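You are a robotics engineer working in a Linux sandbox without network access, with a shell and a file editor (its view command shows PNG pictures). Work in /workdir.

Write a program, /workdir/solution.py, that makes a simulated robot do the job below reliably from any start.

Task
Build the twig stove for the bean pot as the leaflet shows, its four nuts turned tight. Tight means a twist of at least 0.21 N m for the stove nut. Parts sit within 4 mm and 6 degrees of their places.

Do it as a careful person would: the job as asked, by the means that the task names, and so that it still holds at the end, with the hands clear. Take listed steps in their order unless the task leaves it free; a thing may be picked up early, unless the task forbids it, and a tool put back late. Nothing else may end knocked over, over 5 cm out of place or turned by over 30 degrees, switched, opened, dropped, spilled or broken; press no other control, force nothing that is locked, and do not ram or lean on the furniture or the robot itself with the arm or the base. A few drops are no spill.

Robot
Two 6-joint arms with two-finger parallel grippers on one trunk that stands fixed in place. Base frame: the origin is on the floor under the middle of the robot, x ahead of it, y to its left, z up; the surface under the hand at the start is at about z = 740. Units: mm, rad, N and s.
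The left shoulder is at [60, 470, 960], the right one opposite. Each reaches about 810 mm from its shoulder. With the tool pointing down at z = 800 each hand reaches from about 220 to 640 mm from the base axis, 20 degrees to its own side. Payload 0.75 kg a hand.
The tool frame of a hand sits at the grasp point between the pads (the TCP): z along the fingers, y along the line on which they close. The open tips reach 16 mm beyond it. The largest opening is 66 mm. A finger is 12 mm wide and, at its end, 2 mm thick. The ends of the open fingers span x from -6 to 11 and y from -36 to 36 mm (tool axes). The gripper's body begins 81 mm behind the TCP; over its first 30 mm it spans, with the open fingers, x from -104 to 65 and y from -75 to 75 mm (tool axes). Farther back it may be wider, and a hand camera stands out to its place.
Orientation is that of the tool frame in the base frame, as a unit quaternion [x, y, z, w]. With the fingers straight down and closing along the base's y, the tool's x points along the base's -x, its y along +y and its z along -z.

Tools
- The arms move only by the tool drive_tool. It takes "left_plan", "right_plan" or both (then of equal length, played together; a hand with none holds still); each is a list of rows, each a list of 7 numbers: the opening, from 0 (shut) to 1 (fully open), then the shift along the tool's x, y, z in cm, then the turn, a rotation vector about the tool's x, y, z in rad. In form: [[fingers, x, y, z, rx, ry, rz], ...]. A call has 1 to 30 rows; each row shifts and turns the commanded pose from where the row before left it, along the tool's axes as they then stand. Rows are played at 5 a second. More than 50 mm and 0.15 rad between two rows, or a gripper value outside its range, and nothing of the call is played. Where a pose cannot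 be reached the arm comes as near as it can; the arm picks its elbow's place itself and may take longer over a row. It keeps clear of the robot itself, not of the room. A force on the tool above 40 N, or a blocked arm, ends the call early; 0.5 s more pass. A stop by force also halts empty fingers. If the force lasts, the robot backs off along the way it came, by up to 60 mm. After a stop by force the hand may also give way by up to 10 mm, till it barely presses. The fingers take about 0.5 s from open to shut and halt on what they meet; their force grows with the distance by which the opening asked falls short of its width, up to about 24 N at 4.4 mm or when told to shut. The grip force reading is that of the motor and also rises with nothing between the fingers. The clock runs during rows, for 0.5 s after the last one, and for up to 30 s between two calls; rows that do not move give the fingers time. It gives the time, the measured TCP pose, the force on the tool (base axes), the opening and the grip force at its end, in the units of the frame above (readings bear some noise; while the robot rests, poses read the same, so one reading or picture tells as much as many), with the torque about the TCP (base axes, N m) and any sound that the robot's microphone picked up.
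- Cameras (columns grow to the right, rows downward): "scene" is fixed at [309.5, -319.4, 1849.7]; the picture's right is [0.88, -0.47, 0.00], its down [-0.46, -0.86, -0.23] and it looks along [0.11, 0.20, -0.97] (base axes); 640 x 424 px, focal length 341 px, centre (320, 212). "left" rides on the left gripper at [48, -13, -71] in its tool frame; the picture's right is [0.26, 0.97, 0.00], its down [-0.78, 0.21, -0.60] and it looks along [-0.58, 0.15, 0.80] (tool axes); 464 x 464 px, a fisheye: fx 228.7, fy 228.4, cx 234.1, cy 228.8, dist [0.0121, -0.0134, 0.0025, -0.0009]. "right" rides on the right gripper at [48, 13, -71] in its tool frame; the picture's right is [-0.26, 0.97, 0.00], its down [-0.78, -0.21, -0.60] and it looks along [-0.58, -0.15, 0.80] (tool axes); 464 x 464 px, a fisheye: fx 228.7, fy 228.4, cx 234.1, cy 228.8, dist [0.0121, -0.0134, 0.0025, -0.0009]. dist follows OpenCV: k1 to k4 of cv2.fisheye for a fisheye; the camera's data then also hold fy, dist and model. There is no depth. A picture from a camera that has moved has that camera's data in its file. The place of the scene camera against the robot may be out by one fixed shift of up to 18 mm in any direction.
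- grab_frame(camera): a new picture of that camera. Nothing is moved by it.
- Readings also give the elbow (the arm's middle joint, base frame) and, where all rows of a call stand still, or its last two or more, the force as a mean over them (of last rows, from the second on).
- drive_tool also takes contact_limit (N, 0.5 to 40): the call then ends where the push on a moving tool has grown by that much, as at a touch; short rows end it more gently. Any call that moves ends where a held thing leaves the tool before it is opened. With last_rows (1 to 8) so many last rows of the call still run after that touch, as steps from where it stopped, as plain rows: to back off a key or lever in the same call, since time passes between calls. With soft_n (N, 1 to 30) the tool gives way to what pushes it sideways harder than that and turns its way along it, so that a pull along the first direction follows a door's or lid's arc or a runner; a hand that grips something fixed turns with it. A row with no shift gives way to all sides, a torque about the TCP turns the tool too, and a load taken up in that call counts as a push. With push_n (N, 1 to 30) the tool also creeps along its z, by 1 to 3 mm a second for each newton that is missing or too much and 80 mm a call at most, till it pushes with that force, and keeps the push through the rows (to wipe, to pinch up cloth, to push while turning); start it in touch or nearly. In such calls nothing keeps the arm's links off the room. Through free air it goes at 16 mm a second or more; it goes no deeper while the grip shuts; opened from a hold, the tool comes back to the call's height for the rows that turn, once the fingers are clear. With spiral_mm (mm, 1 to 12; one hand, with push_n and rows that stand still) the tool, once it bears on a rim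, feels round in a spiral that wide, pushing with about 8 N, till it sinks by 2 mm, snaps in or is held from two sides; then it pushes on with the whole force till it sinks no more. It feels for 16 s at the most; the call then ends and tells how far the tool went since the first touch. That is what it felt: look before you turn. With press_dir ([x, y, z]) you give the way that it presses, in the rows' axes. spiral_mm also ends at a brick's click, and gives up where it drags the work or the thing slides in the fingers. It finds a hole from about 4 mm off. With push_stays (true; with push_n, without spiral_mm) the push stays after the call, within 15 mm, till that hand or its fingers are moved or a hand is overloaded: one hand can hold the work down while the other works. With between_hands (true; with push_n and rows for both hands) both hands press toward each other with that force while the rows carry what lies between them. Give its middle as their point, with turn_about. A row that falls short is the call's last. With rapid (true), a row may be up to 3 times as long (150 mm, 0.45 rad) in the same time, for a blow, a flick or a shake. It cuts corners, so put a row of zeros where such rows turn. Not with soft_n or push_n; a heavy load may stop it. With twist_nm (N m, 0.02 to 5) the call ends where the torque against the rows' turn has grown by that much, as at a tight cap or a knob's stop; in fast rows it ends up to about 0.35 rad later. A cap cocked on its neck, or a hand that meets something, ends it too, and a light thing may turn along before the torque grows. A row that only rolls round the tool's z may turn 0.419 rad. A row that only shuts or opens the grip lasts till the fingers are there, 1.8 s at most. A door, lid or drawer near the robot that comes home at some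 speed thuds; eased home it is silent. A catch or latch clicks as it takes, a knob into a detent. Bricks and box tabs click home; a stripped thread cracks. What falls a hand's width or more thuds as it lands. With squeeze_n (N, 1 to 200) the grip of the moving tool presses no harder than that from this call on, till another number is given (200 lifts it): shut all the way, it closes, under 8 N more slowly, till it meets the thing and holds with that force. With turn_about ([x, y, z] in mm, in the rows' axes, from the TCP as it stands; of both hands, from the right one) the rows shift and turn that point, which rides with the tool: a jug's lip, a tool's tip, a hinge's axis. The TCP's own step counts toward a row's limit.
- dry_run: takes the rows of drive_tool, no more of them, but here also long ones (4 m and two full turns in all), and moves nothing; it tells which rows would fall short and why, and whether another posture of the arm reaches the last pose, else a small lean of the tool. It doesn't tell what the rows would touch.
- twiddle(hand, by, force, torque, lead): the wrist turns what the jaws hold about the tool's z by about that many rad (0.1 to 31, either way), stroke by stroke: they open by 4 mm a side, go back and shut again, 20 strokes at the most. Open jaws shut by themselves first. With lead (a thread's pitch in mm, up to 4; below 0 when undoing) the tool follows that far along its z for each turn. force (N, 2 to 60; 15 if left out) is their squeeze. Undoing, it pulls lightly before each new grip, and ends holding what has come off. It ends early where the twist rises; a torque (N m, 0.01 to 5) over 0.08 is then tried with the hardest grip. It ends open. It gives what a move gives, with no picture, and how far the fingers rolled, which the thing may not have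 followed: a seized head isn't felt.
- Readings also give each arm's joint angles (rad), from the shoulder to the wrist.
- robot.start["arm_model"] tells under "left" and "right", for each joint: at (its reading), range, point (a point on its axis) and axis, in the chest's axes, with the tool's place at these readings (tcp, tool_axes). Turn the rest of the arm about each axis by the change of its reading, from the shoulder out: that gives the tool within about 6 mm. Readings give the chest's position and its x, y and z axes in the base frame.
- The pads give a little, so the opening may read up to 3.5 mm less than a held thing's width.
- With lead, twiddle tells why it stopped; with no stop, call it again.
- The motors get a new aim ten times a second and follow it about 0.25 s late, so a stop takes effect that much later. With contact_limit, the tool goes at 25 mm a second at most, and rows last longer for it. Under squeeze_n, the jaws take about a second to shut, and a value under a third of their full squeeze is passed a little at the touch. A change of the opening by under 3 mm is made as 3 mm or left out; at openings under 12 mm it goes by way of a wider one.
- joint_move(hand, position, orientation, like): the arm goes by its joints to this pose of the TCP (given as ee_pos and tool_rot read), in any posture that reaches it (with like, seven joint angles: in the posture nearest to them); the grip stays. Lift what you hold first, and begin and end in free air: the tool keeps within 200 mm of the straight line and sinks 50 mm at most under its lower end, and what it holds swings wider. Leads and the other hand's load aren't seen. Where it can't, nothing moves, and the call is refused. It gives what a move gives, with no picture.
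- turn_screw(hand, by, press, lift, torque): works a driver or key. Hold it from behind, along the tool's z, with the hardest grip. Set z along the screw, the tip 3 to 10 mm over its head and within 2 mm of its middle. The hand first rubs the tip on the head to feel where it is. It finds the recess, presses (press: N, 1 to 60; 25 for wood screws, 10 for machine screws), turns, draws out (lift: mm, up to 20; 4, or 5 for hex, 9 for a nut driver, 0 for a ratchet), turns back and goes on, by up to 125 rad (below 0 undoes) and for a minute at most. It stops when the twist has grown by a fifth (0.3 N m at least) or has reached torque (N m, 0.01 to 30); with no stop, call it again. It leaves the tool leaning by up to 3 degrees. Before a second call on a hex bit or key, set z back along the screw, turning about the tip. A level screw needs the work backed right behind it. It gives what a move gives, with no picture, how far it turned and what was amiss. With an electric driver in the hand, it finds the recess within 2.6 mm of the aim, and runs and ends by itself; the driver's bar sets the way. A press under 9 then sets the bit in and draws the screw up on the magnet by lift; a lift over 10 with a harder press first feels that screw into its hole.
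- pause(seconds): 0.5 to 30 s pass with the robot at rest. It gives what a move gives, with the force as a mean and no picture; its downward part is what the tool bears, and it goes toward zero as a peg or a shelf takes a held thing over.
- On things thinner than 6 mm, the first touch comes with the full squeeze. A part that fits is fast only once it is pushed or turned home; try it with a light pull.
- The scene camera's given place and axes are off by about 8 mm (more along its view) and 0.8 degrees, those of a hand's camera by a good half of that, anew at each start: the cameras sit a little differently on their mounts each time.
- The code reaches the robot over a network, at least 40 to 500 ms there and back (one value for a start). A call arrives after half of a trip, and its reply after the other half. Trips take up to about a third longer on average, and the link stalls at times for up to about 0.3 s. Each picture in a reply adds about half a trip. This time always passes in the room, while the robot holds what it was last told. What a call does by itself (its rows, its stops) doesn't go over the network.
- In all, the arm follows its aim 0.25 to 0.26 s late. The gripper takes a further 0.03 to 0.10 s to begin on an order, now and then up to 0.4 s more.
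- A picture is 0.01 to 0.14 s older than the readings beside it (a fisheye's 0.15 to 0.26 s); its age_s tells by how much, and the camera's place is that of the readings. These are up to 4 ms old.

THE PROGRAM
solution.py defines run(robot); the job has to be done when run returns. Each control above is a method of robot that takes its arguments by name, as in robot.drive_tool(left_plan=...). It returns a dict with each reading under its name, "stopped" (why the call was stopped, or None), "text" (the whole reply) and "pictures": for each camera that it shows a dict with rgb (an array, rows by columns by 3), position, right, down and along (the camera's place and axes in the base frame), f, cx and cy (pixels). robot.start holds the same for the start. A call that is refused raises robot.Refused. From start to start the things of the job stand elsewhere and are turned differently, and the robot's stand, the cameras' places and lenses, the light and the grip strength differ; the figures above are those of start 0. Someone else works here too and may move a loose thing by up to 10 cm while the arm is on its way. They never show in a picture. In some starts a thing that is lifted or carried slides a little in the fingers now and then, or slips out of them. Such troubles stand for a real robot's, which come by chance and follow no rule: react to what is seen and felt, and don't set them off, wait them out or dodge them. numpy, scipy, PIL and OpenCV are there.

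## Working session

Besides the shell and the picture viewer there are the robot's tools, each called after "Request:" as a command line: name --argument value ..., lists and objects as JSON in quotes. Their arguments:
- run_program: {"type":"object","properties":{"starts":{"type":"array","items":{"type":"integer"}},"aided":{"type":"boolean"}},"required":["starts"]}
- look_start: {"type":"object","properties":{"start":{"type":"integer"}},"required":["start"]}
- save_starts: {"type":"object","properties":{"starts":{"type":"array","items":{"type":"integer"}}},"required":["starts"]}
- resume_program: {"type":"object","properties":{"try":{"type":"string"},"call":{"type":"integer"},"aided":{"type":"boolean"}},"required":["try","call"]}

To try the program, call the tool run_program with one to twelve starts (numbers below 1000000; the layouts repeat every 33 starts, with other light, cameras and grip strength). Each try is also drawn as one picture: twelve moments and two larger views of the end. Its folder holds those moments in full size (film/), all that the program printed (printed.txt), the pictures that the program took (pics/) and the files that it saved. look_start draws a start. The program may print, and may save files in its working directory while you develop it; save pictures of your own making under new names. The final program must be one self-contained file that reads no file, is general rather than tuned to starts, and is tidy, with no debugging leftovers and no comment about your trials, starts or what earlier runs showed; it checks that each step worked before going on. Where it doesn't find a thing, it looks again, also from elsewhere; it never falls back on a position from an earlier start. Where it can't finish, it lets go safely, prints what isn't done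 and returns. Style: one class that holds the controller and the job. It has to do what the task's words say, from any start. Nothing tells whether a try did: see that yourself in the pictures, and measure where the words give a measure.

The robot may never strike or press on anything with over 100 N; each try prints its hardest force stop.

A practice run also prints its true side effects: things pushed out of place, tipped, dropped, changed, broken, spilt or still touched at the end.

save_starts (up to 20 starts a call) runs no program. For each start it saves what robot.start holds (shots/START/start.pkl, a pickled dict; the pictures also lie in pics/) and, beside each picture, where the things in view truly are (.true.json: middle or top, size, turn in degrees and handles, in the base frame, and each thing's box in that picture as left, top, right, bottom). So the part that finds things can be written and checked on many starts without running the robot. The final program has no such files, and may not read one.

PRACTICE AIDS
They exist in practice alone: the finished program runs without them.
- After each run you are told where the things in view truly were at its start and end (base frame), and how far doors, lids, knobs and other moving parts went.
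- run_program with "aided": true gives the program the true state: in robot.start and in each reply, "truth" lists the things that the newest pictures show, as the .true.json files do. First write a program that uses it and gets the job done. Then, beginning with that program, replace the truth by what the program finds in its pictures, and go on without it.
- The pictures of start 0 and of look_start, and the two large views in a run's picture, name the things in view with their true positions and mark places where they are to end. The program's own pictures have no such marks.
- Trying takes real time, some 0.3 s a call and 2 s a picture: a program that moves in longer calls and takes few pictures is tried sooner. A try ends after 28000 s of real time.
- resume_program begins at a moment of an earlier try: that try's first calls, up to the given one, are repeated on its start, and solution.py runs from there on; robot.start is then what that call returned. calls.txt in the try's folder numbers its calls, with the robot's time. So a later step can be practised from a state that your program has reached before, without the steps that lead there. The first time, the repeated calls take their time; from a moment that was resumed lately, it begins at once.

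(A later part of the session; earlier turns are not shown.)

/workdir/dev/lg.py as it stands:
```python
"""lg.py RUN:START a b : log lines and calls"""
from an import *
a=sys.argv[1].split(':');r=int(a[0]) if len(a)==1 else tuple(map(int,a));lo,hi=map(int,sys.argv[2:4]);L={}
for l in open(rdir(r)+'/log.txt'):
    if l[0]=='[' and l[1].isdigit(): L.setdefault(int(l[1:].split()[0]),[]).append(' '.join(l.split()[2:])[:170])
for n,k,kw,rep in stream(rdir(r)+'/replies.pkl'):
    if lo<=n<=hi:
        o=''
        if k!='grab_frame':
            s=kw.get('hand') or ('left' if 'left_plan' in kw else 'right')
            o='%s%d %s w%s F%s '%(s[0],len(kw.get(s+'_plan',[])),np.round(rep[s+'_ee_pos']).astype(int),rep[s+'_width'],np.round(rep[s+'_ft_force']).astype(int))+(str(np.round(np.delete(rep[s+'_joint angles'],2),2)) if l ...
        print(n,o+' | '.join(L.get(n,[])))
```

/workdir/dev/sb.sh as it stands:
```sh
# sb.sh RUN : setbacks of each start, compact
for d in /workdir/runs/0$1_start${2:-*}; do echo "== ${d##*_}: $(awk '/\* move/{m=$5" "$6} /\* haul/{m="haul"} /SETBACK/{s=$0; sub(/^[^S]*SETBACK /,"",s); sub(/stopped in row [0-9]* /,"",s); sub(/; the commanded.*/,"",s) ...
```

```bash
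cd /workdir/dev; sh sb.sh 59; python q35.py 59 114 112 134 109 | cut -c1-130
```

```text
== start109: [108] pot rest: (right hand): held thing left tool|[129] haul: (right hand): arm was blocked| fitted 9/19
== start112: [118] pot rest: (right hand): arm was blocked|[141] haul: (left hand): arm was blocked|[186] fire grate: (left hand): held thing left tool|[201] fire grate: fire grate is not where it was| fitted 9/19
== start114:  fitted 9/19
== start134: [155] pot rest: (left hand): arm was blocked| fitted 9/19
114 237 e[-0.1 -0.9  1.6] tilt 1.5/1 h101.0 | 241 e[-0.5 -0.6  1. ] tilt 0.5/1 h100.0 cam [ -20. -206.  195.]  0 3
114 278 e[ 0.3 -2.8  1.9] tilt 2.5/2 h102.0 | 284 e[ 0.9 -4.2  2.4] tilt 1.3/2 h101.0 cam [ -74. -137.  161.]  1 5
114 351 e[-1.   0.7  0.4] tilt 1.9/1 h100.0 | 356 e[-0.3  0.3  0.6] tilt 1.0/1 h101.0 cam [ -6. 164. 151.]  0 7
114 392 e[-1.4  0.9 -0.2] tilt 1.4/1 h101.0 | 395 e[-0.9  0.4 -0.6] tilt 0.4/1 h101.0 cam [  8. 207. 192.] t 0 
112 327 e[-0.6 -0.2 -0. ] tilt 0.8/0 h100.0 | 331 e[-0.4  0.4 -0.4] tilt 0.3/0 h100.0 cam [  29. -198.  197.]  0 5
112 369 e[ 0.2  2.5 -0.2] tilt 1.3/0 h100.0 | 374 e[0.6 2.2 0. ] tilt 0.9/1 h100.0 cam [ -57. -133.  170.]  0 6
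112 410 e[-0.1 -0.2  0.2] tilt 0.8/1 h100.0 | 416 e[-0.4  0.9 -0.1] tilt 0.9/1 h100.0 cam [  29. -197.  198.]  0 4
112 453 e[-0.5  2.8 -0.3] tilt 1.4/2 h103.0 | 457 e[ 0.3  2.8 -1.8] tilt 0.7/0 h99.0 cam [ -14. -268.  246.] t 0 
134 362 e[ 0.3 -1.5  0.5] tilt 1.2/1 h99.0 | 365 e[ 0.1 -0.7  0.4] tilt 0.5/1 h100.0 cam [   2. -206.  198.]  0 1
134 401 e[-0.9 -0.5  0.3] tilt 1.9/2 h103.0 | 406 e[-0.1 -0.5  0.4] tilt 0.6/1 h100.0 cam [ 11. 206. 193.]  0 6
134 442 e[-0.1 -0.3  0.1] tilt 0.5/0 h99.0 | 446 e[-0.3 -0.2  0.5] tilt 0.4/1 h100.0 cam [ 30. 199. 198.]  2 7
134 528 e[ 0.3  0.3 -0.1] tilt 0.4/1 h101.0 | 533 e[-0.8  0.2 -0.4] tilt 0.5/0 h100.0 cam [  9. 208. 191.]  0 5
134 574 e[-1.  -0.7  0.3] tilt 0.6/0 h99.0 | 578 e[-0.7 -0.3 -0.4] tilt 0.6/0 h100.0 cam [  9. 204. 194.] t 0 
109 284 e[ 2.9 -1.2  1.3] tilt 0.8/1 h100.0 | 289 e[ 2.4 -1.7  1.3] tilt 0.7/1 h99.0 cam [-121. -164.  193.]  0 3
109 328 e[-1.9 -1.3  1.7] tilt 2.0/2 h103.0 | 333 e[ 2.1 -1.5  1. ] tilt 0.6/1 h100.0 cam [   5. -202.  196.]  0 9
109 371 e[ 0.7 -1.9  0.8] tilt 1.1/0 h99.0 | 377 e[ 0.5 -0.6  0.5] tilt 0.4/1 h101.0 cam [   7. -203.  192.]  0 3
109 415 e[0.4 2.2 1.2] tilt 1.2/1 h101.0 | 419 e[0.5 2.9 1.4] tilt 0.3/2 h100.0 cam [124. 161. 194.] t 0 
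```

```bash
cd /workdir/dev; ls; wc -l src/*.py; cat build.sh; cat stub_full.py; cat l.sh; cat sb.sh
```

```text
__pycache__
an.py
arms10_11.pkl
arms10_2.pkl
arms10_29.pkl
b0.py
b1.pkl
b1.py
build.sh
c1.py
common.py
dv.py
ed.py
ex.py
f1.py
f2.py
geo.py
k1.py
l.sh
lg.py
lib.py
m1.py
m2.py
m3.py
mv.py
old
pk.py
q1.py
q10.py
q11.py
q12.py
q13.py
q14.py
q15.py
q16.py
q17.py
q18.py
q19.py
q2.py
q20.py
q21.py
q22.py
q23.py
q24.py
q25.py
q26.py
q27.py
q28.py
q29.py
q3.py
q30.py
q31.py
q32.py
q33.py
q34.py
q35.py
q36.py
q4.py
q5.py
q6.py
q7.py
q8.py
q9.py
s1.py
s2.py
sb.sh
sm.py
src
st.py
stub_full.py
stub_part.py
t0.py
t1.py
tr.py
v.py
z.py
zz.py
   119 src/a_head.py
   207 src/b_shape.py
   154 src/c_parts.py
   286 src/d_vision.py
   140 src/d_wsearch.py
   233 src/e_arm.py
    59 src/f_calib.py
   265 src/g_robot.py
   112 src/h_find.py
   142 src/h_plan.py
   293 src/i_handle.py
   188 src/j_job.py
  2198 total
cd /workdir/dev; cat src/*.py > lib.py
import sys,time
sys.path.insert(0,'/workdir/dev')
from dv import *
import lib
lib.print=lambda *a:None
Dev.MOST=20
def run(robot):
    try: Dev(robot).build()
    except SystemExit as x: print(x)
python lg.py "$@" | grep -v "settle\|lower" | sed 's/wide [^|]*| //g; s/TEXT[^|]*| //g; s/TEXT stops so.*//; s/stopped in row//; s/ on the tool passed.*//' | cut -c1-${W:-190}
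# sb.sh RUN : setbacks of each start, compact
for d in /workdir/runs/0$1_start${2:-*}; do echo "== ${d##*_}: $(awk '/\* move/{m=$5" "$6} /\* haul/{m="haul"} /SETBACK/{s=$0; sub(/^[^S]*SETBACK /,"",s); sub(/stopped in row [0-9]* /,"",s); sub(/; the commanded.*/,"",s); sub(/ on the tool passed.*/,"",s); gsub(/the |stove /,"",s); print $1"]",m":",s}' $d/log.txt | sed 's/stove //' | tr '\n' '|') fitted $(grep -c 'CHECKPOINT fitted' $d/log.txt)/19"; done
```

```bash
cd /workdir/dev; cat src/i_handle.py src/j_job.py
```

```text
    # ---- taking and putting

    def find_again(self, arm, part):
        """Measures the pose of a loose part anew from close by.

        Sheets show edge on and are easily mistaken. The grate also fits when it is out by one bar.
        """
        picture = self.look(arm)
        if part.kind in SHEETS:
            match = self.locate(picture, part, part.pose, doubt((3, 2, 2.5), (1.5, 0.5, 1)))
        else:
            spread = doubt((4, 4, 2), (1.5, 1.5, 5) if part.kind.small else (1, 1, 2), inverse(part.pose) @ pose(part.middle))
            match = self.locate(picture, part, part.pose, spread, part.pose)
            if part.kind is GRATES:
                match = max((self.locate(picture, part, match.pose @ pose(Y * bars * BAR_PITCH), spread / 4)
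                             for bars in (-1, 1, 0)), key=merit)
        self.note('again', part.kind.name, match.share, match.length, match.surprise, show(inverse(part.pose) @ match.pose)) #DEV
        if match.share < 0.46 - 0.01 * self.setbacks:
            raise Setback(f"the {part.kind.name} is not where it was")
        part.pose = match.pose

    def check_hold(self, arm, picture, turn=5):
        """Measures how the hand holds its load, unless it is hidden; it may slide and turn (degrees) between the pads."""
        part, pinch = arm.load, arm.grip @ pose(PINCH)
        loose, edge_on = part.kind is TOPS, part.kind in SHEETS and picture.arm is arm
        slips = [to_change(pose(-PINCH) @ arm.hold @ pinch) * [1, 0, 1, loose, 1, loose]]
        slips += [slips[0] - np.r_[depth * Z, 0 * Z] for depth in (12, 25, 40) if depth < part.shape.middle[2]]
        slips += [np.r_[0 * Y, angle * DEG * Y] for angle in (-40, -20, 0, 20, 40) if self.setbacks]
        guesses = [arm.tool @ pose(PINCH) @ from_change(slip) @ inverse(pinch) for slip in slips]
        shift = 0.7 if edge_on else (2.5, 0.4, 2.5) if picture.arm is arm else 3
        spread = doubt(shift, (4, 5, 3) if loose else (0.7, turn, 0.7), pinch)
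        match = self.locate(picture, part, guesses[0], spread, *guesses * (self.setbacks > 0 or not edge_on))
        if part.kind.small:
            unmoved = self.locate(picture, part, part.pose, spread / 16)
            match = unmoved if unmoved.share > match.share - 0.05 else match
        self.note('hold', arm.width, match.share, int(match.length), match.surprise, show(pose(-PINCH) @ inverse(arm.tool) @ match.pose @ pinch)) #DEV
        if match.length < 100:
            return
        if match.share < 0.3:
            raise Setback(f"the {part.kind.name} does not sit in the hand as it did")
        part.pose, arm.hold = match.pose, inverse(arm.tool) @ match.pose

    def sight(self, picture, place):
        """The pose of the place as the picture shows it, by its host or, if that is hidden, by the board."""
        for mark in (place.host, self.board):
            match = self.drift(picture, mark)
            if match.length > 300 and match.share > 0.4:
                return match.pose @ inverse(mark.pose) @ place.pose
            if match.length > 300 and mark is not self.board:
                raise Setback("the stove is not where it was")
        return place.pose

    def inspect(self, arm, part, place):
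        """Checks that the part is in its place; gives the place's pose as the arm sees it, and the part's offset."""
        picture, play = self.look(arm), 3.5 * (part.kind is NUTS)
        frame = self.sight(picture, place)
        spread = doubt((1.5, 1.5, 1.5 + play / 2), 3 if part.kind.small else 0.5, pose(part.shape.middle))
        match = Fit([picture], part.shape, frame @ pose(play * Z), spread, self.screens(picture, part)).best()
        self.mark(picture, part.shape, match) #DEV
        self.say('seated', part.kind.name, match.share, match.surprise, show(inverse(frame) @ match.pose)) #DEV
        if not place.bears_out(match):
            raise Setback(f"the {part.kind.name} is not where it was put")
        return frame, carry(inverse(frame), match.pose[:3, 3])

    def grasp(self, arm, tool, width, name):
        """Comes down to this pose of the tool, and shuts the fingers on a thing of this width."""
        self.settle(arm, raised(tool, 20), PINCH, (2.5, 2.5, 5))
        self.settle(arm, tool, PINCH, (1.5, 1.5, 2))
        self.set_fingers(arm, 0)
        self.note('gripped', arm.width, width, self.robot.last[arm.side + '_finger_force']) #DEV
        if not -3.5 < arm.width - width < 2.5 or arm.width < 0.6:
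            raise Setback(f"the fingers did not get the {name}")

    def take(self, arm, part, tool, width):
        """Grips the part at this pose of the tool and lifts it clear."""
        lift, grip = self.depth(part) + 12, inverse(part.pose) @ tool
        self.travel(arm, raised(tool, 28), min(width + 2 * part.kind.gape, 66))
        self.find_again(arm, part)
        if far_apart(tool, part.pose @ grip):
            raise Setback(f"the {part.kind.name} has moved")
        self.grasp(arm, part.pose @ grip, width, part.kind.name)
        arm.load, arm.grip, arm.hold = part, grip, inverse(arm.tool) @ part.pose
        self.slide(arm, raised(arm.tool, lift), 6, rest=1)
        self.check_hold(arm, self.look(arm))

    def watch(self, arm, place):
        """Takes the other hand to where it sees the face of a sheet that this one is about to lower into its place."""
        watcher, target = self.other(arm), place.over(place.pose, place.entry)[:3, 3]
        bulk = [Thing(thing.shape, raised(thing.pose, rise)) for thing in arm.bulk() for rise in (40, -40, -120)]
        cost, tool = self.viewpoint(watcher, target, 230, 45 * DEG, arm.bulk()[:3], self.things() + bulk, [], 930,
                                    place.pose[:3, 1])
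        self.say('watch', cost, tool is not None and carry(inverse(place.pose) @ tool, watcher.mount[:3, 3]).round()) #DEV
        if cost < 6:
            self.swing(watcher, watcher.target)
            self.fly(watcher, tool, 66)

    def aim(self, arm, place, fold, turn=2):
        """The tool's pose that has the load in its place, by a fresh look. A troublesome load is laid aside by feel."""
        if not self.other(arm).parked:
            self.look(arm) #DEV
            self.check_hold(arm, self.steady(self.look(self.other(arm)), place.host), turn)
            return place.pose @ fold @ inverse(arm.hold)
        picture = self.look(arm)
        if place.entry or self.setbacks < 3:
            self.check_hold(arm, picture, turn)
        return self.sight(picture, place) @ fold @ inverse(arm.hold)

    @staticmethod
    def astray(arm, place, tool):
        """How far the load's foot is above its place, at the most, and how far it is beside it."""
        (x0, y0, z0), (x1, y1, _) = arm.load.shape.bounds
        foot = carry(arm.hold, [(0, 0, 0)] if arm.load.kind.round else list(itertools.product((x0, x1), (y0, y1), [z0])))
        misses = carry(arm.tool, foot) - carry(tool, foot)
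        return (misses @ place.up).max(), norm(np.cross(misses, place.up)).max()

    def lower(self, arm, place, tool, start, end):
        """Lowers the load from one height over its place to another; if it meets something, rubs it round on that."""
        def offset():
            return carry(arm.tool, arm.hold[:3, 3]) - carry(tool, arm.hold[:3, 3])

        for wanted in np.arange(start - 3, end - 9, -3):
            self.slide(arm, place.over(tool, wanted))
            height = offset() @ place.up
            self.note('lower', wanted, -offset(), arm.force) #DEV
            if height < end + 1.5:
                return
            if height < wanted + 6:
                arm.trim = np.clip(arm.trim + 0.5 * (height * place.up - offset()), -9, 9)
                continue
            if place.entry:
                self.rub(arm, place.over(tool, height - 6))
            if not end + 1.5 < offset() @ place.up < height - 3.5:
                return

    def rub(self, arm, tool):
        """Moves round this pose of the tool in a spiral."""
        shares = np.linspace(0, 1, 28)
        spiral = np.interp(shares, (0, 0.75, 1), (1, 4, 0)) * np.exp(7j * np.pi * shares)
        shifts = np.c_[spiral.real, spiral.imag, 0 * shares] + arm.trim
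        self.play(arm, [arm.solve(arm.leaned(pose(shift) @ tool)) for shift in shifts], rest=1)
        self.note('rubbed', (tool - arm.tool)[:3, 3], arm.force) #DEV

    def insert(self, arm, place, fold):
        """Brings the load down into its place: first a little way in, and if it got there, all the way."""
        planned, entered = inverse(arm.hold), 0.9 * place.entry - 2
        tool = self.aim(arm, place, fold, 5)
        for attempt in range(5):
            if far_apart(planned, inverse(arm.hold)):
                raise Setback(f"the {arm.load.kind.name} has slid in the fingers")
            self.settle(arm, place.over(tool, place.entry + 8), arm.hold[:3, 3], (1.2, 1.2, 4))
            tool = self.aim(arm, place, fold, 5 if attempt else 2)
            self.lower(arm, place, tool, place.entry + 8, max(entered - 6 - place.entry / 25, place.fall))
            tool = self.aim(arm, place, fold)
            height, aside = self.astray(arm, place, tool)
            self.note('in', attempt, height, aside, rotation_vector(tool @ inverse(arm.tool)) / DEG) #DEV
            if place.fall + 2.5 < height < entered and aside < (5.5 + attempt / 2 if arm.load.kind in SHEETS else 9):
                self.slide(arm, place.over(tool, min(place.fall + 9, height)), 5)
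                self.lower(arm, place, tool, min(place.fall + 9, height), place.fall)
                tool = self.aim(arm, place, fold)
                height, aside = self.astray(arm, place, tool)
                self.note('down', attempt, height, aside, rotation_vector(tool @ inverse(arm.tool)) / DEG) #DEV
            if height < place.fall + (4 + place.entry / 25 if place.entry else 11) and aside < 9:
                self.say('inserted', arm.load.kind.name, attempt, height, aside) #DEV
                return
        raise Setback(f"the {arm.load.kind.name} does not go into its place")

    def withdraw(self, arm):
        self.play(arm, self.pace(arm, arm.rise(arm.target, arm.tool_at(arm.target)[2, 3] + 38), 8), rest=1)

    def let_go(self, arm):
        """Opens the fingers a little, if they are shut, and draws them up; if their backs are wedged, they narrow first."""
        arm.load = None
        if not arm.opening:
            self.set_fingers(arm, min(max(arm.width + 11, 14), 66))
        if arm.width < arm.opening - 3:
            self.note('wedged', arm.width) #DEV
            self.set_fingers(arm, max(arm.width - 3.2, 5))
        self.withdraw(arm)

    def best_place(self, arm, places):
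        """The best of these places, and the load's fold there; it is let go higher if the fingers lack room."""
        folds, least, best = arm.load.kind.folds, np.inf, None
        for extra, place in itertools.product((0, 4, 8, 16, 30, 45), places):
            onward = min(place.onward, 60) + 1.5 * extra
            if onward < least and extra <= (max(place.entry / 2 - place.fall, 0) if place.entry else 8):
                place = Place(place.host, place.frame, place.entry, place.fall + extra)
                tools = place.over(place.pose, place.fall) @ folds @ inverse(arm.hold)
                efforts = self.effort(arm, tools, min(arm.width + 10, 66), place.entry + 10 - place.fall, self.things())
                if efforts.min() + onward < least:
                    least, best = efforts.min() + onward, (place, folds[efforts.argmin()])
        self.note('put', least, best and best[0].fall) #DEV
        if not best:
            raise Setback(f"the {arm.load.kind.name} can't be put down as it is held")
        return best

    def put(self, arm, places):
        """Puts the load in the best of these places, and checks that it stays there."""
        part, (place, fold) = arm.load, self.best_place(arm, places)
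        self.travel(arm, place.over(place.pose, place.entry + 14) @ fold @ inverse(arm.hold))
        self.checkpoint('hover') #DEV
        self.note('joints', arm.joints) #DEV
        if part.kind in SHEETS and place.host is self.base:
            self.watch(arm, place)
        self.insert(arm, place, fold)
        self.let_go(arm)
        part.pose = place.pose
        if place.host is self.board:
            self.find_again(arm, part)
        else:
            self.inspect(arm, part, place)

    def move(self, part, places):
        """Takes the part, unless a hand has it already, and puts it in the best of these places."""
        self.in_work, arm = part, self.holder(part)
        if arm is None:
            effort, arm, tool, width = self.first_move(part, places)
            self.say('move', part.kind.name, effort, arm.side, len(places)) #DEV
            if np.isinf(effort):
                raise Setback(f"no hand can take the {part.kind.name} to its place")
            self.take(arm, part, tool, width)
        self.put(arm, places)

    # ---- turning the nuts

    def stroke(self, seat):
        """The arm and the tool's poses for the best clockwise stroke about the stud of this seat."""
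        options = []
        for arm, grip in itertools.product(self.arms, NUTS.grips[NUTS.grips[:, 2, 2] < -0.6]):
            tools = seat.over(seat.pose, 2) @ spins(36)[::-1] @ grip
            efforts = self.effort(arm, tools.copy(), 42, 25, self.things(*self.loose(NUTS)))
            for count in (4, 6, 8, 10, 12, 15, 20, 29):
                arcs = (np.arange(36)[:, None] + np.arange(count)) % 36
                arc = arcs[efforts[arcs].max(1).argmin()]
                options.append((efforts[arc].max() + 3 * (1 + grip[2, 2]) + 15 / count, arm, tools[arc]))
        effort, arm, tools = min(options, key=lambda option: option[0])
        self.say('stroke', effort, arm.side, len(tools), np.arccos(-tools[0, 2, 2]) / DEG) #DEV
        if np.isinf(effort):
            raise Setback("no hand can turn the nut")
        return arm, tools

    def roll(self, arm, tools, opening, stride, **options):
        """Sets the fingers and takes the tool through these poses; tells whether a limit of twist ended that."""
        arm.opening = opening
        path = self.pace(arm, [arm.target, *arm.solve(pose(arm.trim) @ tools)], stride)
        stopped = self.play(arm, [arm.target, *path], **options)
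        if not opening and not 20 < arm.width < 31:
            raise Setback("the fingers did not get the nut on its stud")
        return stopped

    def wrench(self, arm, tools):
        """Turns on in small steps, till the fingers have slipped over a corner of the nut if that is fast.

        Gives the greatest twist beyond that of the wrist's own friction.
        """
        steps, twists = between(tools[0], tools[3], np.linspace(0, 1.5, 10)), []
        self.roll(arm, steps[:2], 42, 30, rest=3)
        idle = max(arm.twist, 0)
        for step in steps[2:, None]:
            self.roll(arm, step, 0, 30, rest=2)
            twists.append(arm.twist - idle)
        self.say('wrench', arm.side, idle, np.array(twists), arm.width, self.robot.last[arm.side + '_finger_force']) #DEV
        return max(twists)

    def tighten(self, nut, seat):
        """Turns the nut down in quick strokes till it bites, and then wrenches it tight."""
        arm, tools = self.stroke(seat)
        self.travel(arm, seat.over(tools[0], 25), 42)
        frame, offset = self.inspect(arm, nut, seat)
        tools = frame @ pose(offset * [1, 1, 0]) @ inverse(seat.pose) @ tools
        self.settle(arm, tools[0], PINCH, (2, 2, 2))
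        down = offset[2] < 1.5
        for _ in range(int(36 * (max(offset[2], 0) + 1.5) / (len(tools) - 1)) + 8):
            if down:
                twist, done = self.wrench(arm, tools), 3
                if twist > TIGHT + 0.04 - 0.02 * min(self.setbacks, 6):
                    self.let_go(arm)
                    if self.inspect(arm, nut, seat)[1][2] > 3 + self.setbacks / 4:
                        raise Setback("the nut binds before it is down")
                    if twist < TIGHT:
                        print(f"Not sure to be tight: the fingers slip on a nut at {twist:.2f} N m.")
                    return
                down = twist > 0.6 * TIGHT
            else:
                down = self.roll(arm, tools, 0, 105, rapid=True, twist_nm=TIGHT + 0.04)
                done = norm(arm.solve(tools) - arm.joints).argmin()
                self.note('stroked', down, done, arm.width, arm.twist) #DEV
                if down:
                    self.swing(arm, arm.target)
            self.roll(arm, tools[done::-1], 42, 125, rapid=True)
            miss = carry(tools[0], PINCH) - carry(arm.tool, PINCH)
            self.note('    back', miss) #DEV
            arm.trim = np.clip(arm.trim + 0.3 * miss, -9, 9)
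        raise Setback("the nut does not get tight")

    # ---- getting the base within reach

    def dragged(self, pinch, step, count):
        """The base's poses while this point of it is dragged by so many steps; it swerves like a trailer."""
        frames = [self.base.pose]
        for _ in range(count):
            point, centre = carry(frames[-1], [pinch, -18 * X]) * [1, 1, 0]
            swerve = np.cross(point - centre, step) / (98 ** 2 + norm(point - centre) ** 2)
            frames.append(pose(point + step) @ turned(swerve) @ pose(-point) @ frames[-1])
        return np.array(frames[1:])

    def remoteness(self, frame):
        """By how much a base at this pose is too far ahead, and too far for the left arm to carry the top there."""
        return np.maximum([max(frame[0, 3] - 445, (frame @ BARS.seats[0])[0, 3] - 430),
                           norm((frame[:3, 3] - self.left.shoulder)[:2]) - 648], 0)

    def haul(self):
        """The best way to drag the base within reach: its poses on the way, the arm, the tool's pose, its shift,
        and the grip's width. None if there is little to gain."""
        things = self.things(*self.stove(), *self.loose(NUTS, RESTS, BARS))
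        options = []
        for (grips, width), angle in itertools.product(BASE_GRIPS, range(80, 181, 10)):
            step = 10 * rotation(Z * angle * DEG)[:, 0]
            frames = self.dragged(carry(grips[0], PINCH), step, 18)
            borne = carry_all(inverse(self.board.pose) @ frames, FEET)[..., 0].min(1) > BOARD.bounds[0, 0] + 5
            able = np.cumprod(borne & (clearance(frames, BASE.balls, things) > 6))
            for count in np.flatnonzero(able) + 1:
                gain = (self.remoteness(self.base.pose) - self.remoteness(frames[count - 1])) @ (1, 3)
                swerve = norm(rotation_vector(frames[count - 1] @ inverse(self.base.pose)))
                if gain > 25:
                    options.append((count + 20 * swerve - gain, frames[:count], grips, count * step, width))
        for _, frames, grips, way, width in sorted(options, key=lambda option: option[0])[:150]:
            tools = np.array([self.base.pose @ grips] * 2)
            efforts = np.array([self.effort(arm, pose(way) @ some, width + 18, 28, things)
                                + self.effort(arm, some, width + 18, 28, things + self.stove())
                                + 25 * (1 - np.abs(some[:, :3, 1] @ unit(way)))
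                                + np.abs(np.cross(some[:, :3, 3] - arm.shoulder, unit(way))[:, 2]) / 100
                                for arm, some in zip(self.arms, tools)])
            side, grip = np.unravel_index(efforts.argmin(), efforts.shape)
            if efforts.min() < 14:
                self.say('haul', way.round(), efforts.min(), side, carry(grips[0], PINCH).round(), show(frames[-1])[[0, 1, 5]]) #DEV
                return frames, self.arms[side], tools[side, grip], way, width
        return None

    def set_aside(self, part, *shunned):
        """Puts the part clear of the shunned things; best upright, and off the middle, where parts change hands."""
        places = self.parkings(part, *shunned)
        for place in places:
            place.onward = (self.putting(part, place, *shunned).min() + 3 * (1 - place.pose[2, 2])
                            + 3 * (abs(place.pose[1, 3]) < 165))
        self.move(part, places)

    def make_room(self, frames):
        """Sets aside the small parts that the base would run into on its way, or that the stove would hem in."""
        sweep = [Thing(STOVE, frame) for frame in frames[::-3]]
        for part in self.loose(NUTS, RESTS, BARS):
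            gap = clearance(part.pose[None], part.shape.balls, sweep, 100.0)[0]
            if (self.holder(part) or gap < 14 * (len(frames) > 1)
                    or gap < 100 and self.taking(part, sweep[0])[0].min() > self.taking(part)[0].min() + 3):
                self.set_aside(part, *sweep)

    def drag(self, arm, tool, way, width):
        """Takes the base at this pose of the tool, and shifts the tool by this way."""
        self.in_work, grip = self.base, inverse(self.base.pose) @ tool
        self.travel(arm, raised(tool, 28), width + 18)
        self.grasp(arm, self.sight(self.look(arm), Place(self.base, grip)), width, "base")
        start, gone = arm.tool, np.zeros(3)
        strain = 0.09 * np.sign(arm.solve(pose(way) @ start) - arm.joints) * np.eye(6)[0]
        self.play(arm, self.pace(arm, [arm.target, arm.target + strain], 12))
        for share in np.minimum(np.arange(13, norm(way) + 50, 13) / norm(way), 1):
            goal = arm.solve(pose(share * way) @ start) + arm.target - arm.joints
            self.play(arm, self.pace(arm, [arm.target, np.clip(goal, arm.joints - 0.16, arm.joints + 0.16)], 8))
            step = (arm.tool - start)[:3, 3] * [1, 1, 0] - gone
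            self.shift_stove(self.dragged(carry(grip, PINCH), step, 1)[0] @ inverse(self.base.pose))
            gone += step
            self.note('drawn', (arm.tool - start)[:3, 3], arm.width, (arm.target - arm.joints)[:3]) #DEV
            if (way - gone) @ unit(way) < 4:
                break
        self.play(arm, self.pace(arm, [arm.target, arm.joints], 12))
        self.let_go(arm)
        self.find_stove()
        self.in_work = None

    def arrange(self):
        """Gets the base within reach, and clears the room around it.

        Where the ash pan or the grate would bar its way, the base stays until they are in it.
        """
        for _ in range(3):
            frames, *pull = self.haul() or [[self.base.pose]]
            if self.step is PANS and self.remoteness(frames[-1])[1] > 15:
                return
            self.make_room(frames)
            if not pull:
                return
            self.drag(*pull)

    # ---- the job

    def fit_next(self):
        """Fits one more part of the present step."""
        kind = self.step
        if not self.loose(kind):
            self.search([kind] * len(self.vacant(kind)), [], 4)
        if not self.loose(kind):
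            raise Setback(f"no {kind.name} was found")
        part, seat = self.next_pair(self.loose(kind), self.vacant(kind))
        self.in_work = part
        for _ in range(4):
            if not seat.has(part):
                direct = not self.holder(part) and self.first_move(part, [seat])[0] < 1.5 * RELAY_EFFORT
                self.move(part, [seat] if direct else self.relays(part, seat))
        if not seat.has(part):
            raise Setback(f"the {kind.name} gets no nearer to its place")
        if kind is NUTS:
            self.checkpoint('nut on') #DEV
            self.tighten(part, seat)
        part.pose, part.fitted, self.in_work = seat.pose, True, None
        self.checkpoint('fitted ' + kind.name) #DEV

    def recover(self):
        """Gets the hands free after a setback, and looks where the work is now."""
        for arm in self.arms:
            if not arm.parked:
                self.play(arm, self.pace(arm, [arm.target, arm.joints], 12), rest=2)
                seats = self.seats(self.step) if arm.load and arm.load.kind is self.step else []
                if arm.load and arm.width > 0.6 and not any(seat.guides(arm.load) for seat in seats):
                    self.withdraw(arm)
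                else:
                    self.let_go(arm)
                self.swing(arm, arm.target)
        work = self.in_work
        if work and self.off_stove(work) < 60:
            self.find_stove()
        if work in self.parts and not self.holder(work):
            self.find_part(work)

    def persist(self, action, tries):
        """Does a piece of the job, afresh after each setback; tells whether it came off."""
        for self.setbacks in range(tries):
            try:
                if self.setbacks:
                    self.recover()
                action()
                return True
            except (Setback, self.robot.Refused) as setback:
                self.note('SETBACK', setback) #DEV
                print(f"Setback: {setback}")
        return False

    def finish(self):
        """Puts down what a hand may still hold, and takes both hands clear."""
        self.in_work = None
        for arm in self.arms:
            if arm.load and not self.setbacks:
                self.put(arm, [Place(place.host, place.frame, place.entry, place.fall, 0.0)
                               for place in self.parkings(arm.load)])
            elif arm.load:
                tools = np.array([raised(arm.tool, -drop) for drop in range(0, 400, 2)])
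                self.slide(arm, tools[np.argmax(clearance(tools, arm.balls(), self.things()) < 2)], 6)
                self.let_go(arm)
            self.park(arm)

    def build(self):
        """Does the whole job, and prints how it ended."""
        undone = [kind for kind in STEPS for _ in kind.seats]
        if self.persist(self.get_bearings, 3):
            self.checkpoint('searched') #DEV
            undone = self.assemble(undone)
        self.persist(self.finish, 4)
        print(f"Not fitted: {', '.join(kind.name for kind in undone)}." if undone else "The stove is built.")

    def assemble(self, kinds):
        """Fits such parts in turn, till one fails; gives the kinds of those that are left."""
        for index, self.step in enumerate(kinds):
            if self.step in (PANS, BRICKS) and len(self.vacant(BRICKS)) == 3:
                if not self.persist(self.arrange, 8):
                    self.persist(self.recover, 2)
                    self.persist(self.finish, 3)
                self.checkpoint('drawn') #DEV
            if not self.persist(self.fit_next, 10):
                return kinds[index:]
        return []


def run(robot):
    StoveBuilder(robot).build()
```

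```bash
cd /workdir/dev; W=220 sh l.sh 58:107 770 900
```

```text
772 hold 17.9 0.78 123 0.4 [-1.9 -0.2 -0.1 0.5 -0.7 -0.2] | drift 0.81 1415.32 1.67 [ 1.7 -1.5 0.1 -0.4 0.1 0.1] | in 0 1.28 0.49 [ 0.28 -0.26 0.26] | * inserted pot rest 0 1.28 0.49
773 r1 [437  50 902] w28.9 F[3 3 3] 
774 r9 [437  51 944] w28.9 F[ 1  2 -4] 
775 drift 0.81 1173.71 2.02 [ 1.5 -1.7 0.1 -0.5 0.2 0. ] | * seated pot rest 0.87 0.18 [-0.1 0.7 -0.2 0.9 -0. 0. ] | CHECKPOINT fitted pot rest | * move pot rest 0.53 right 1
776 r28 [ 210 -157  808] w38.8 F[1 0 3] 
777 again pot rest 0.68 226.0 1.06 [ 0.9 1.7 -1.7 -0.3 0.1 0.6]
780 r1 [ 211 -154  780] w17.9 F[4 4 5] gripped 17.9 19 33.3
781 r7 [ 210 -157  797] w17.9 F[ 4  6 -6] 
782 hold 17.9 0.72 205 2.2 [ 0.6 -0.2 -0. -0.1 -0.5 -0.1] | put 0.28 1
783 r30 [443 -32 970] w17.9 F[ -7 -10  -2] 
784 r13 [501  -7 938] w17.9 F[0 0 0] CHECKPOINT hover | joints [ 0.91 0.79 0.85 -0.39 1.08 0.77]
785 hold 17.9 0.8 207 1.57 [ 0.8 -0.1 -0.2 0. -1.6 -0.1] | drift 0.81 1310.49 2.21 [ 1.1 -1.4 0. -0.1 0.4 -0.3]
787 hold 17.9 0.79 203 0.47 [ 0.8 -0.1 -0.2 0.1 -1.6 -0.2] | drift 0.8 1378.96 2.08 [ 1. -1.2 0.3 -0.2 0.4 -0.2]
793 hold 17.9 0.89 147 0.25 [ 0.8 -0.1 -0.1 0.1 -1.6 -0.2] | drift 0.8 1444.5 2.34 [ 1.2 -1.1 0.3 -0.2 0.4 -0.3] | in 0 4.43 0.3 [ 0.34 -0.36 -0.23]
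794 r1 [503  -6 910] w17.9 F[ 0 -1  2] 
796 hold 17.9 0.89 113 0.28 [ 0.7 -0.1 -0. 0.2 -1.8 -0.2] | drift 0.79 1464.28 2.79 [ 1.4 -1.1 0.3 -0.2 0.5 -0.3] | down 0 0.54 0.95 [ 0.27 -0.08 -0.02] | * inserted pot rest 0 0.54 0.95
797 r1 [503  -6 907] w28.9 F[2 2 2] 
798 r9 [505  -8 951] w28.9 F[-2  1 -5] 
799 drift 0.81 1127.74 1.39 [ 1.5 -0.8 1.1 -0.2 0.2 -0.2] | * seated pot rest 0.81 0.07 [-0.1 -0. 0.3 0. 0.4 0.1] | CHECKPOINT fitted pot rest | * move twig bar 5.7 right 43
800 r22 [ 217 -334  810] w31.5 F[2 0 4] 
801 again twig bar 0.62 182.0 8.87 [ 3. 24.4 -0.1 4. -8. -11.7] | SETBACK the twig bar has moved
802 r3 [ 216 -333  809] w31.5 F[1 1 3] 
803 r9 [ 218 -338  847] w31.5 F[ 0  0 -7] 
804 r0 [ 218 -337  848] w31.5 F[-1 -1 -4] 
805 r16 [ 252 -347  849] w65.7 F[1 1 4] 
806 drift 0.88 759.88 5.17 [ 2. 1.8 1.9 0.2 -0.6 -0.1]
807 r8 [ 257 -282  884] w65.7 F[-4 -5  0] 
808 drift 0.86 927.96 3.89 [ 2. 1.8 2. 0.4 -0.4 -0.2] | * found twig bar 0.0 0.0 [0. 0. 0. 0. 0. 0.] | in seat 0.0 0.0 0.0 | * search 0 ['twig bar'] [[204.0, -338.0, 753.0], [204.0, -338.0, 753.0]]
809 r22 [ 238 -393  855] w65.7 F[ 7  0 -2] 
810 drift 0.6 3384.07 0.98 [-0.2 0.3 0.7 0.1 -0.1 0.2]
811 r14 [ 203 -268  910] w65.7 F[-2 -5 -1] 
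812 drift 0.74 2467.16 1.64 [ 1.2 1. 0.6 0.3 0.2 -0.1]
813 r13 [ 359 -459  966] w65.7 F[ 3  0 -1] 
814 l19 [367 227 878] w65.7 F[-7  5  1] 
815 drift 0.89 601.74 5.43 [ 1.3 -0.1 1.1 -0.1 -0.2 0.1]
816 l16 [327 342 879] w65.7 F[ 7 -3 -1] 
817 drift 0.91 811.21 2.4 [ 1.9 -1.5 2.2 -0.2 -0.3 0.2] | * search 1 ['twig bar'] [[204.0, -338.0, 753.0], [204.0, -338.0, 753.0]]
818 l7 [354 457 958] w65.7 F[ 0  0 -5] 
819 r20 [ 246 -392  853] w65.7 F[ 2 -1  4] 
820 drift 0.67 1910.64 3.85 [ 2.5 1. -2.5 -0.3 0.1 -0.1]
821 r13 [ 270 -345  855] w65.7 F[-6 -3  1] 
822 drift 0.81 1601.02 6.26 [ 3. 1.4 2.1 0.2 -0.7 -0.2]
823 r12 [ 543 -155  872] w65.7 F[-8 -7  1] 
824 drift 0.63 1878.77 8.15 [ 1.2 0.3 0.4 -0.4 0.6 -0.1]
825 r24 [ 357 -461  963] w65.7 F[8 0 0] 
826 l11 [473 454 866] w65.7 F[-7 -1  1] 
827 drift 0.69 598.5 5.47 [ 1.8 -2.4 5.3 -0.7 -0. 0.1]
828 l13 [560 132 854] w65.7 F[-12   6   1] 
829 drift 0.87 256.36 0.3 [ 0.7 -0.7 -0. -0. -0. 0.2] | * search 2 [] [[204.0, -338.0, 753.0], [203.0, -338.0, 748.0]] | * move twig bar 0.91 left 1
830 l15 [398 367 811] w65.7 F[ 6 -3 -4] 
831 again twig bar 0.35 342.02 5.49 [-2.1 -4.8 1.1 -0.5 2.8 1.6] | SETBACK the twig bar is not where it was
832 l3 [399 367 807] w65.7 F[-5  3  2] 
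833 l9 [400 370 846] w65.7 F[ 0  0 -5] 
834 l0 [398 368 849] w65.7 F[ 1  0 -5] 
835 l8 [368 364 868] w65.7 F[ 6 -4 -2] 
836 drift 0.93 474.69 4.62 [ 0.2 -1.3 0.4 0. -0.3 0.1]
837 l18 [393 418 856] w65.7 F[-6 -1  1] 
838 drift 0.79 848.0 1.99 [ 4.9 -2.3 0.7 -0.1 -0. 0.3] | * found twig bar 0.0 0.0 [0. 0. 0. 0. 0. 0.] | in seat 0.0 0.0 0.0 | * search 0 [] [] | * move twig bar 2.01 left 1
839 l28 [219 451 793] w65.7 F[2 0 3] 
840 again twig bar 0.4 384.02 11.45 [ 2. 21. -6.5 -5.3 -2.8 -1.7] | SETBACK the twig bar is not where it was
841 l3 [219 451 793] w65.7 F[1 0 2] 
842 l9 [220 451 830] w65.7 F[ 0 -1 -6] 
843 l0 [220 451 831] w65.7 F[ 0 -1 -6] 
844 l9 [239 415 848] w65.7 F[-4  2  0] 
845 drift 0.89 402.97 3.49 [ 1.2 -1.4 2.3 -0.1 -0.5 0.1]
846 l12 [238 486 848] w65.7 F[ 4  1 -2] 
847 drift 0.77 664.02 4.59 [ 3.7 -1. 5.4 -0.4 -0.4 0.2] | * found twig bar 0.0 0.0 [0. 0. 0. 0. 0. 0.] | in seat 0.0 0.0 0.0 | * search 0 ['twig bar'] [[544.0, 278.0, 764.0], [541.0, 346.0, 761.0]]
848 l23 [525 305 879] w65.7 F[-7  2  0] 
849 drift 0.83 789.6 0.79 [ 2.5 -0.5 -0.1 0.1 0.1 0.3]
850 l11 [495 397 861] w65.7 F[ 8  0 -3] 
851 drift 0.83 766.17 2.4 [ 4.7 -1.3 1.3 -0.2 -0.3 0.4]
852 l22 [352 457 962] w65.7 F[7 0 0] 
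853 r12 [ 323 -399  868] w65.7 F[1 0 3] 
854 drift 0.63 3196.27 1.94 [-0. 1.9 0.6 0.1 -0.2 0.1]
855 r12 [ 356 -224  884] w65.7 F[-5 -5  0] 
856 drift 0.64 3474.03 2.05 [ 0.8 1.1 0.7 0.1 -0.2 -0.3] | * search 1 ['twig bar'] [[205.0, -339.0, 753.0], [205.0, -339.0, 753.0]]
857 r8 [ 225 -321  873] w65.7 F[ 4  5 -2] 
858 drift 0.72 2166.87 3.58 [ 1.1 0.4 2.8 0.5 -0.1 -0.2]
859 r16 [ 264 -340  858] w65.7 F[-6 -2  0] 
860 drift 0.79 944.95 3.48 [ 1.5 2.5 1.3 0.2 -0.4 -0. ]
861 r13 [266 -18 888] w65.7 F[ -4 -10   0] 
862 drift 0.71 2032.32 1.35 [ 0.2 1.2 -0.6 0.1 0.2 -0.2]
863 r16 [ 356 -460  961] w65.7 F[7 1 1] 
864 l19 [275  98 880] w65.7 F[-4  5  0] 
865 drift 0.74 922.67 0.74 [ 1.3 -1.1 0.6 -0.1 -0.2 0.1]
866 l18 [353 458 961] w65.7 F[ 6 -1 -2] 
867 r15 [224 -86 887] w65.7 F[-2 -8  1] 
868 drift 0.71 2874.53 0.63 [ 0.8 0.7 0. 0.1 0.1 -0.1] | * search 2 ['twig bar'] [[204.0, -338.0, 753.0], [204.0, -338.0, 753.0]]
869 r14 [ 241 -392  854] w65.7 F[ 5  1 -2] 
870 drift 0.62 2794.77 1.63 [ 2. 0.3 -0.9 -0.1 -0.1 -0.1]
871 r22 [ 248 -298  859] w65.7 F[-5 -5  1] 
872 drift 0.86 939.01 2.77 [ 1.8 2. 1.7 0.4 -0.1 -0.2]
873 r30 [ 456 -131  926] w65.7 F[-8 -6  0] 
874 r26 [598 -52 862] w65.7 F[3 2 3] 
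875 drift 0.68 1373.36 3.99 [ 0.9 1.6 0.8 -0.3 0.3 0.1]
876 r30 [ 385 -444  965] w65.7 F[ 7  0 -1] 
877 r3 [ 355 -460  962] w65.7 F[ 7  1 -1] 
878 l15 [590 105 857] w65.7 F[-11   6   2] 
879 drift 0.83 452.5 11.46 [ 0.5 -0.5 2.7 0. 0.9 0.2]
880 l16 [595 212 908] w65.7 F[12 -5 -2] 
881 drift 0.67 1218.39 3.21 [ 1.5 -0.3 2.3 -0.3 0.3 0.2]
882 l26 [572 246 854] w65.7 F[ 9 -5 -4] 
883 drift 0.95 377.27 1.51 [ 0.4 2.5 -1. 0.2 -0. 0.1] | * search 3 ['twig bar'] [[204.0, -338.0, 753.0], [204.0, -338.0, 752.0]]
884 l12 [352 458 962] w65.7 F[7 1 0] 
885 r10 [ 240 -395  854] w65.7 F[ 1 -1  4] 
886 drift 0.62 3373.83 0.9 [ 0.4 -0.4 0.9 0.1 -0.2 0.1]
887 r17 [ 206 -306  872] w65.7 F[ 0  1 -5] 
888 drift 0.82 1391.85 2.13 [ 0.6 2.1 0.9 0.4 0.1 -0.1]
889 r12 [ 354 -458  964] w65.7 F[ 0  0 -4] 
890 l30 [600 143 904] w65.7 F[-8  4  1] 
891 l1 [600 143 904] w65.7 F[-7  4  1] 
892 drift 0.81 523.96 0.92 [ 0.9 -2.3 0.6 0. 0.1 0.3]
893 l30 [573 167 856] w65.7 F[ 9 -7 -3] 
894 drift 0.94 383.72 0.03 [ 0.4 -0.1 -0. -0. -0. 0.1]
895 l29 [625 398 921] w65.7 F[-11   1  -3] 
896 drift 0.91 351.2 24.92 [ 4.4 -5.2 11.1 -0.8 1. 0.4]
897 l7 [624 306 917] w65.7 F[-13   2  -2] 
898 drift 0.89 334.52 28.34 [ 4. -1.2 9. -0.6 1.1 0.4]
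899 l11 [579 521 892] w65.7 F[11  4 -2] 
900 drift 0.7 448.13 16.99 [ 1.6 -1.3 7.3 -0.3 1.1 0.2] | * search 4 ['twig bar'] [[204.0, -338.0, 753.0], [204.0, -338.0, 753.0]]
```

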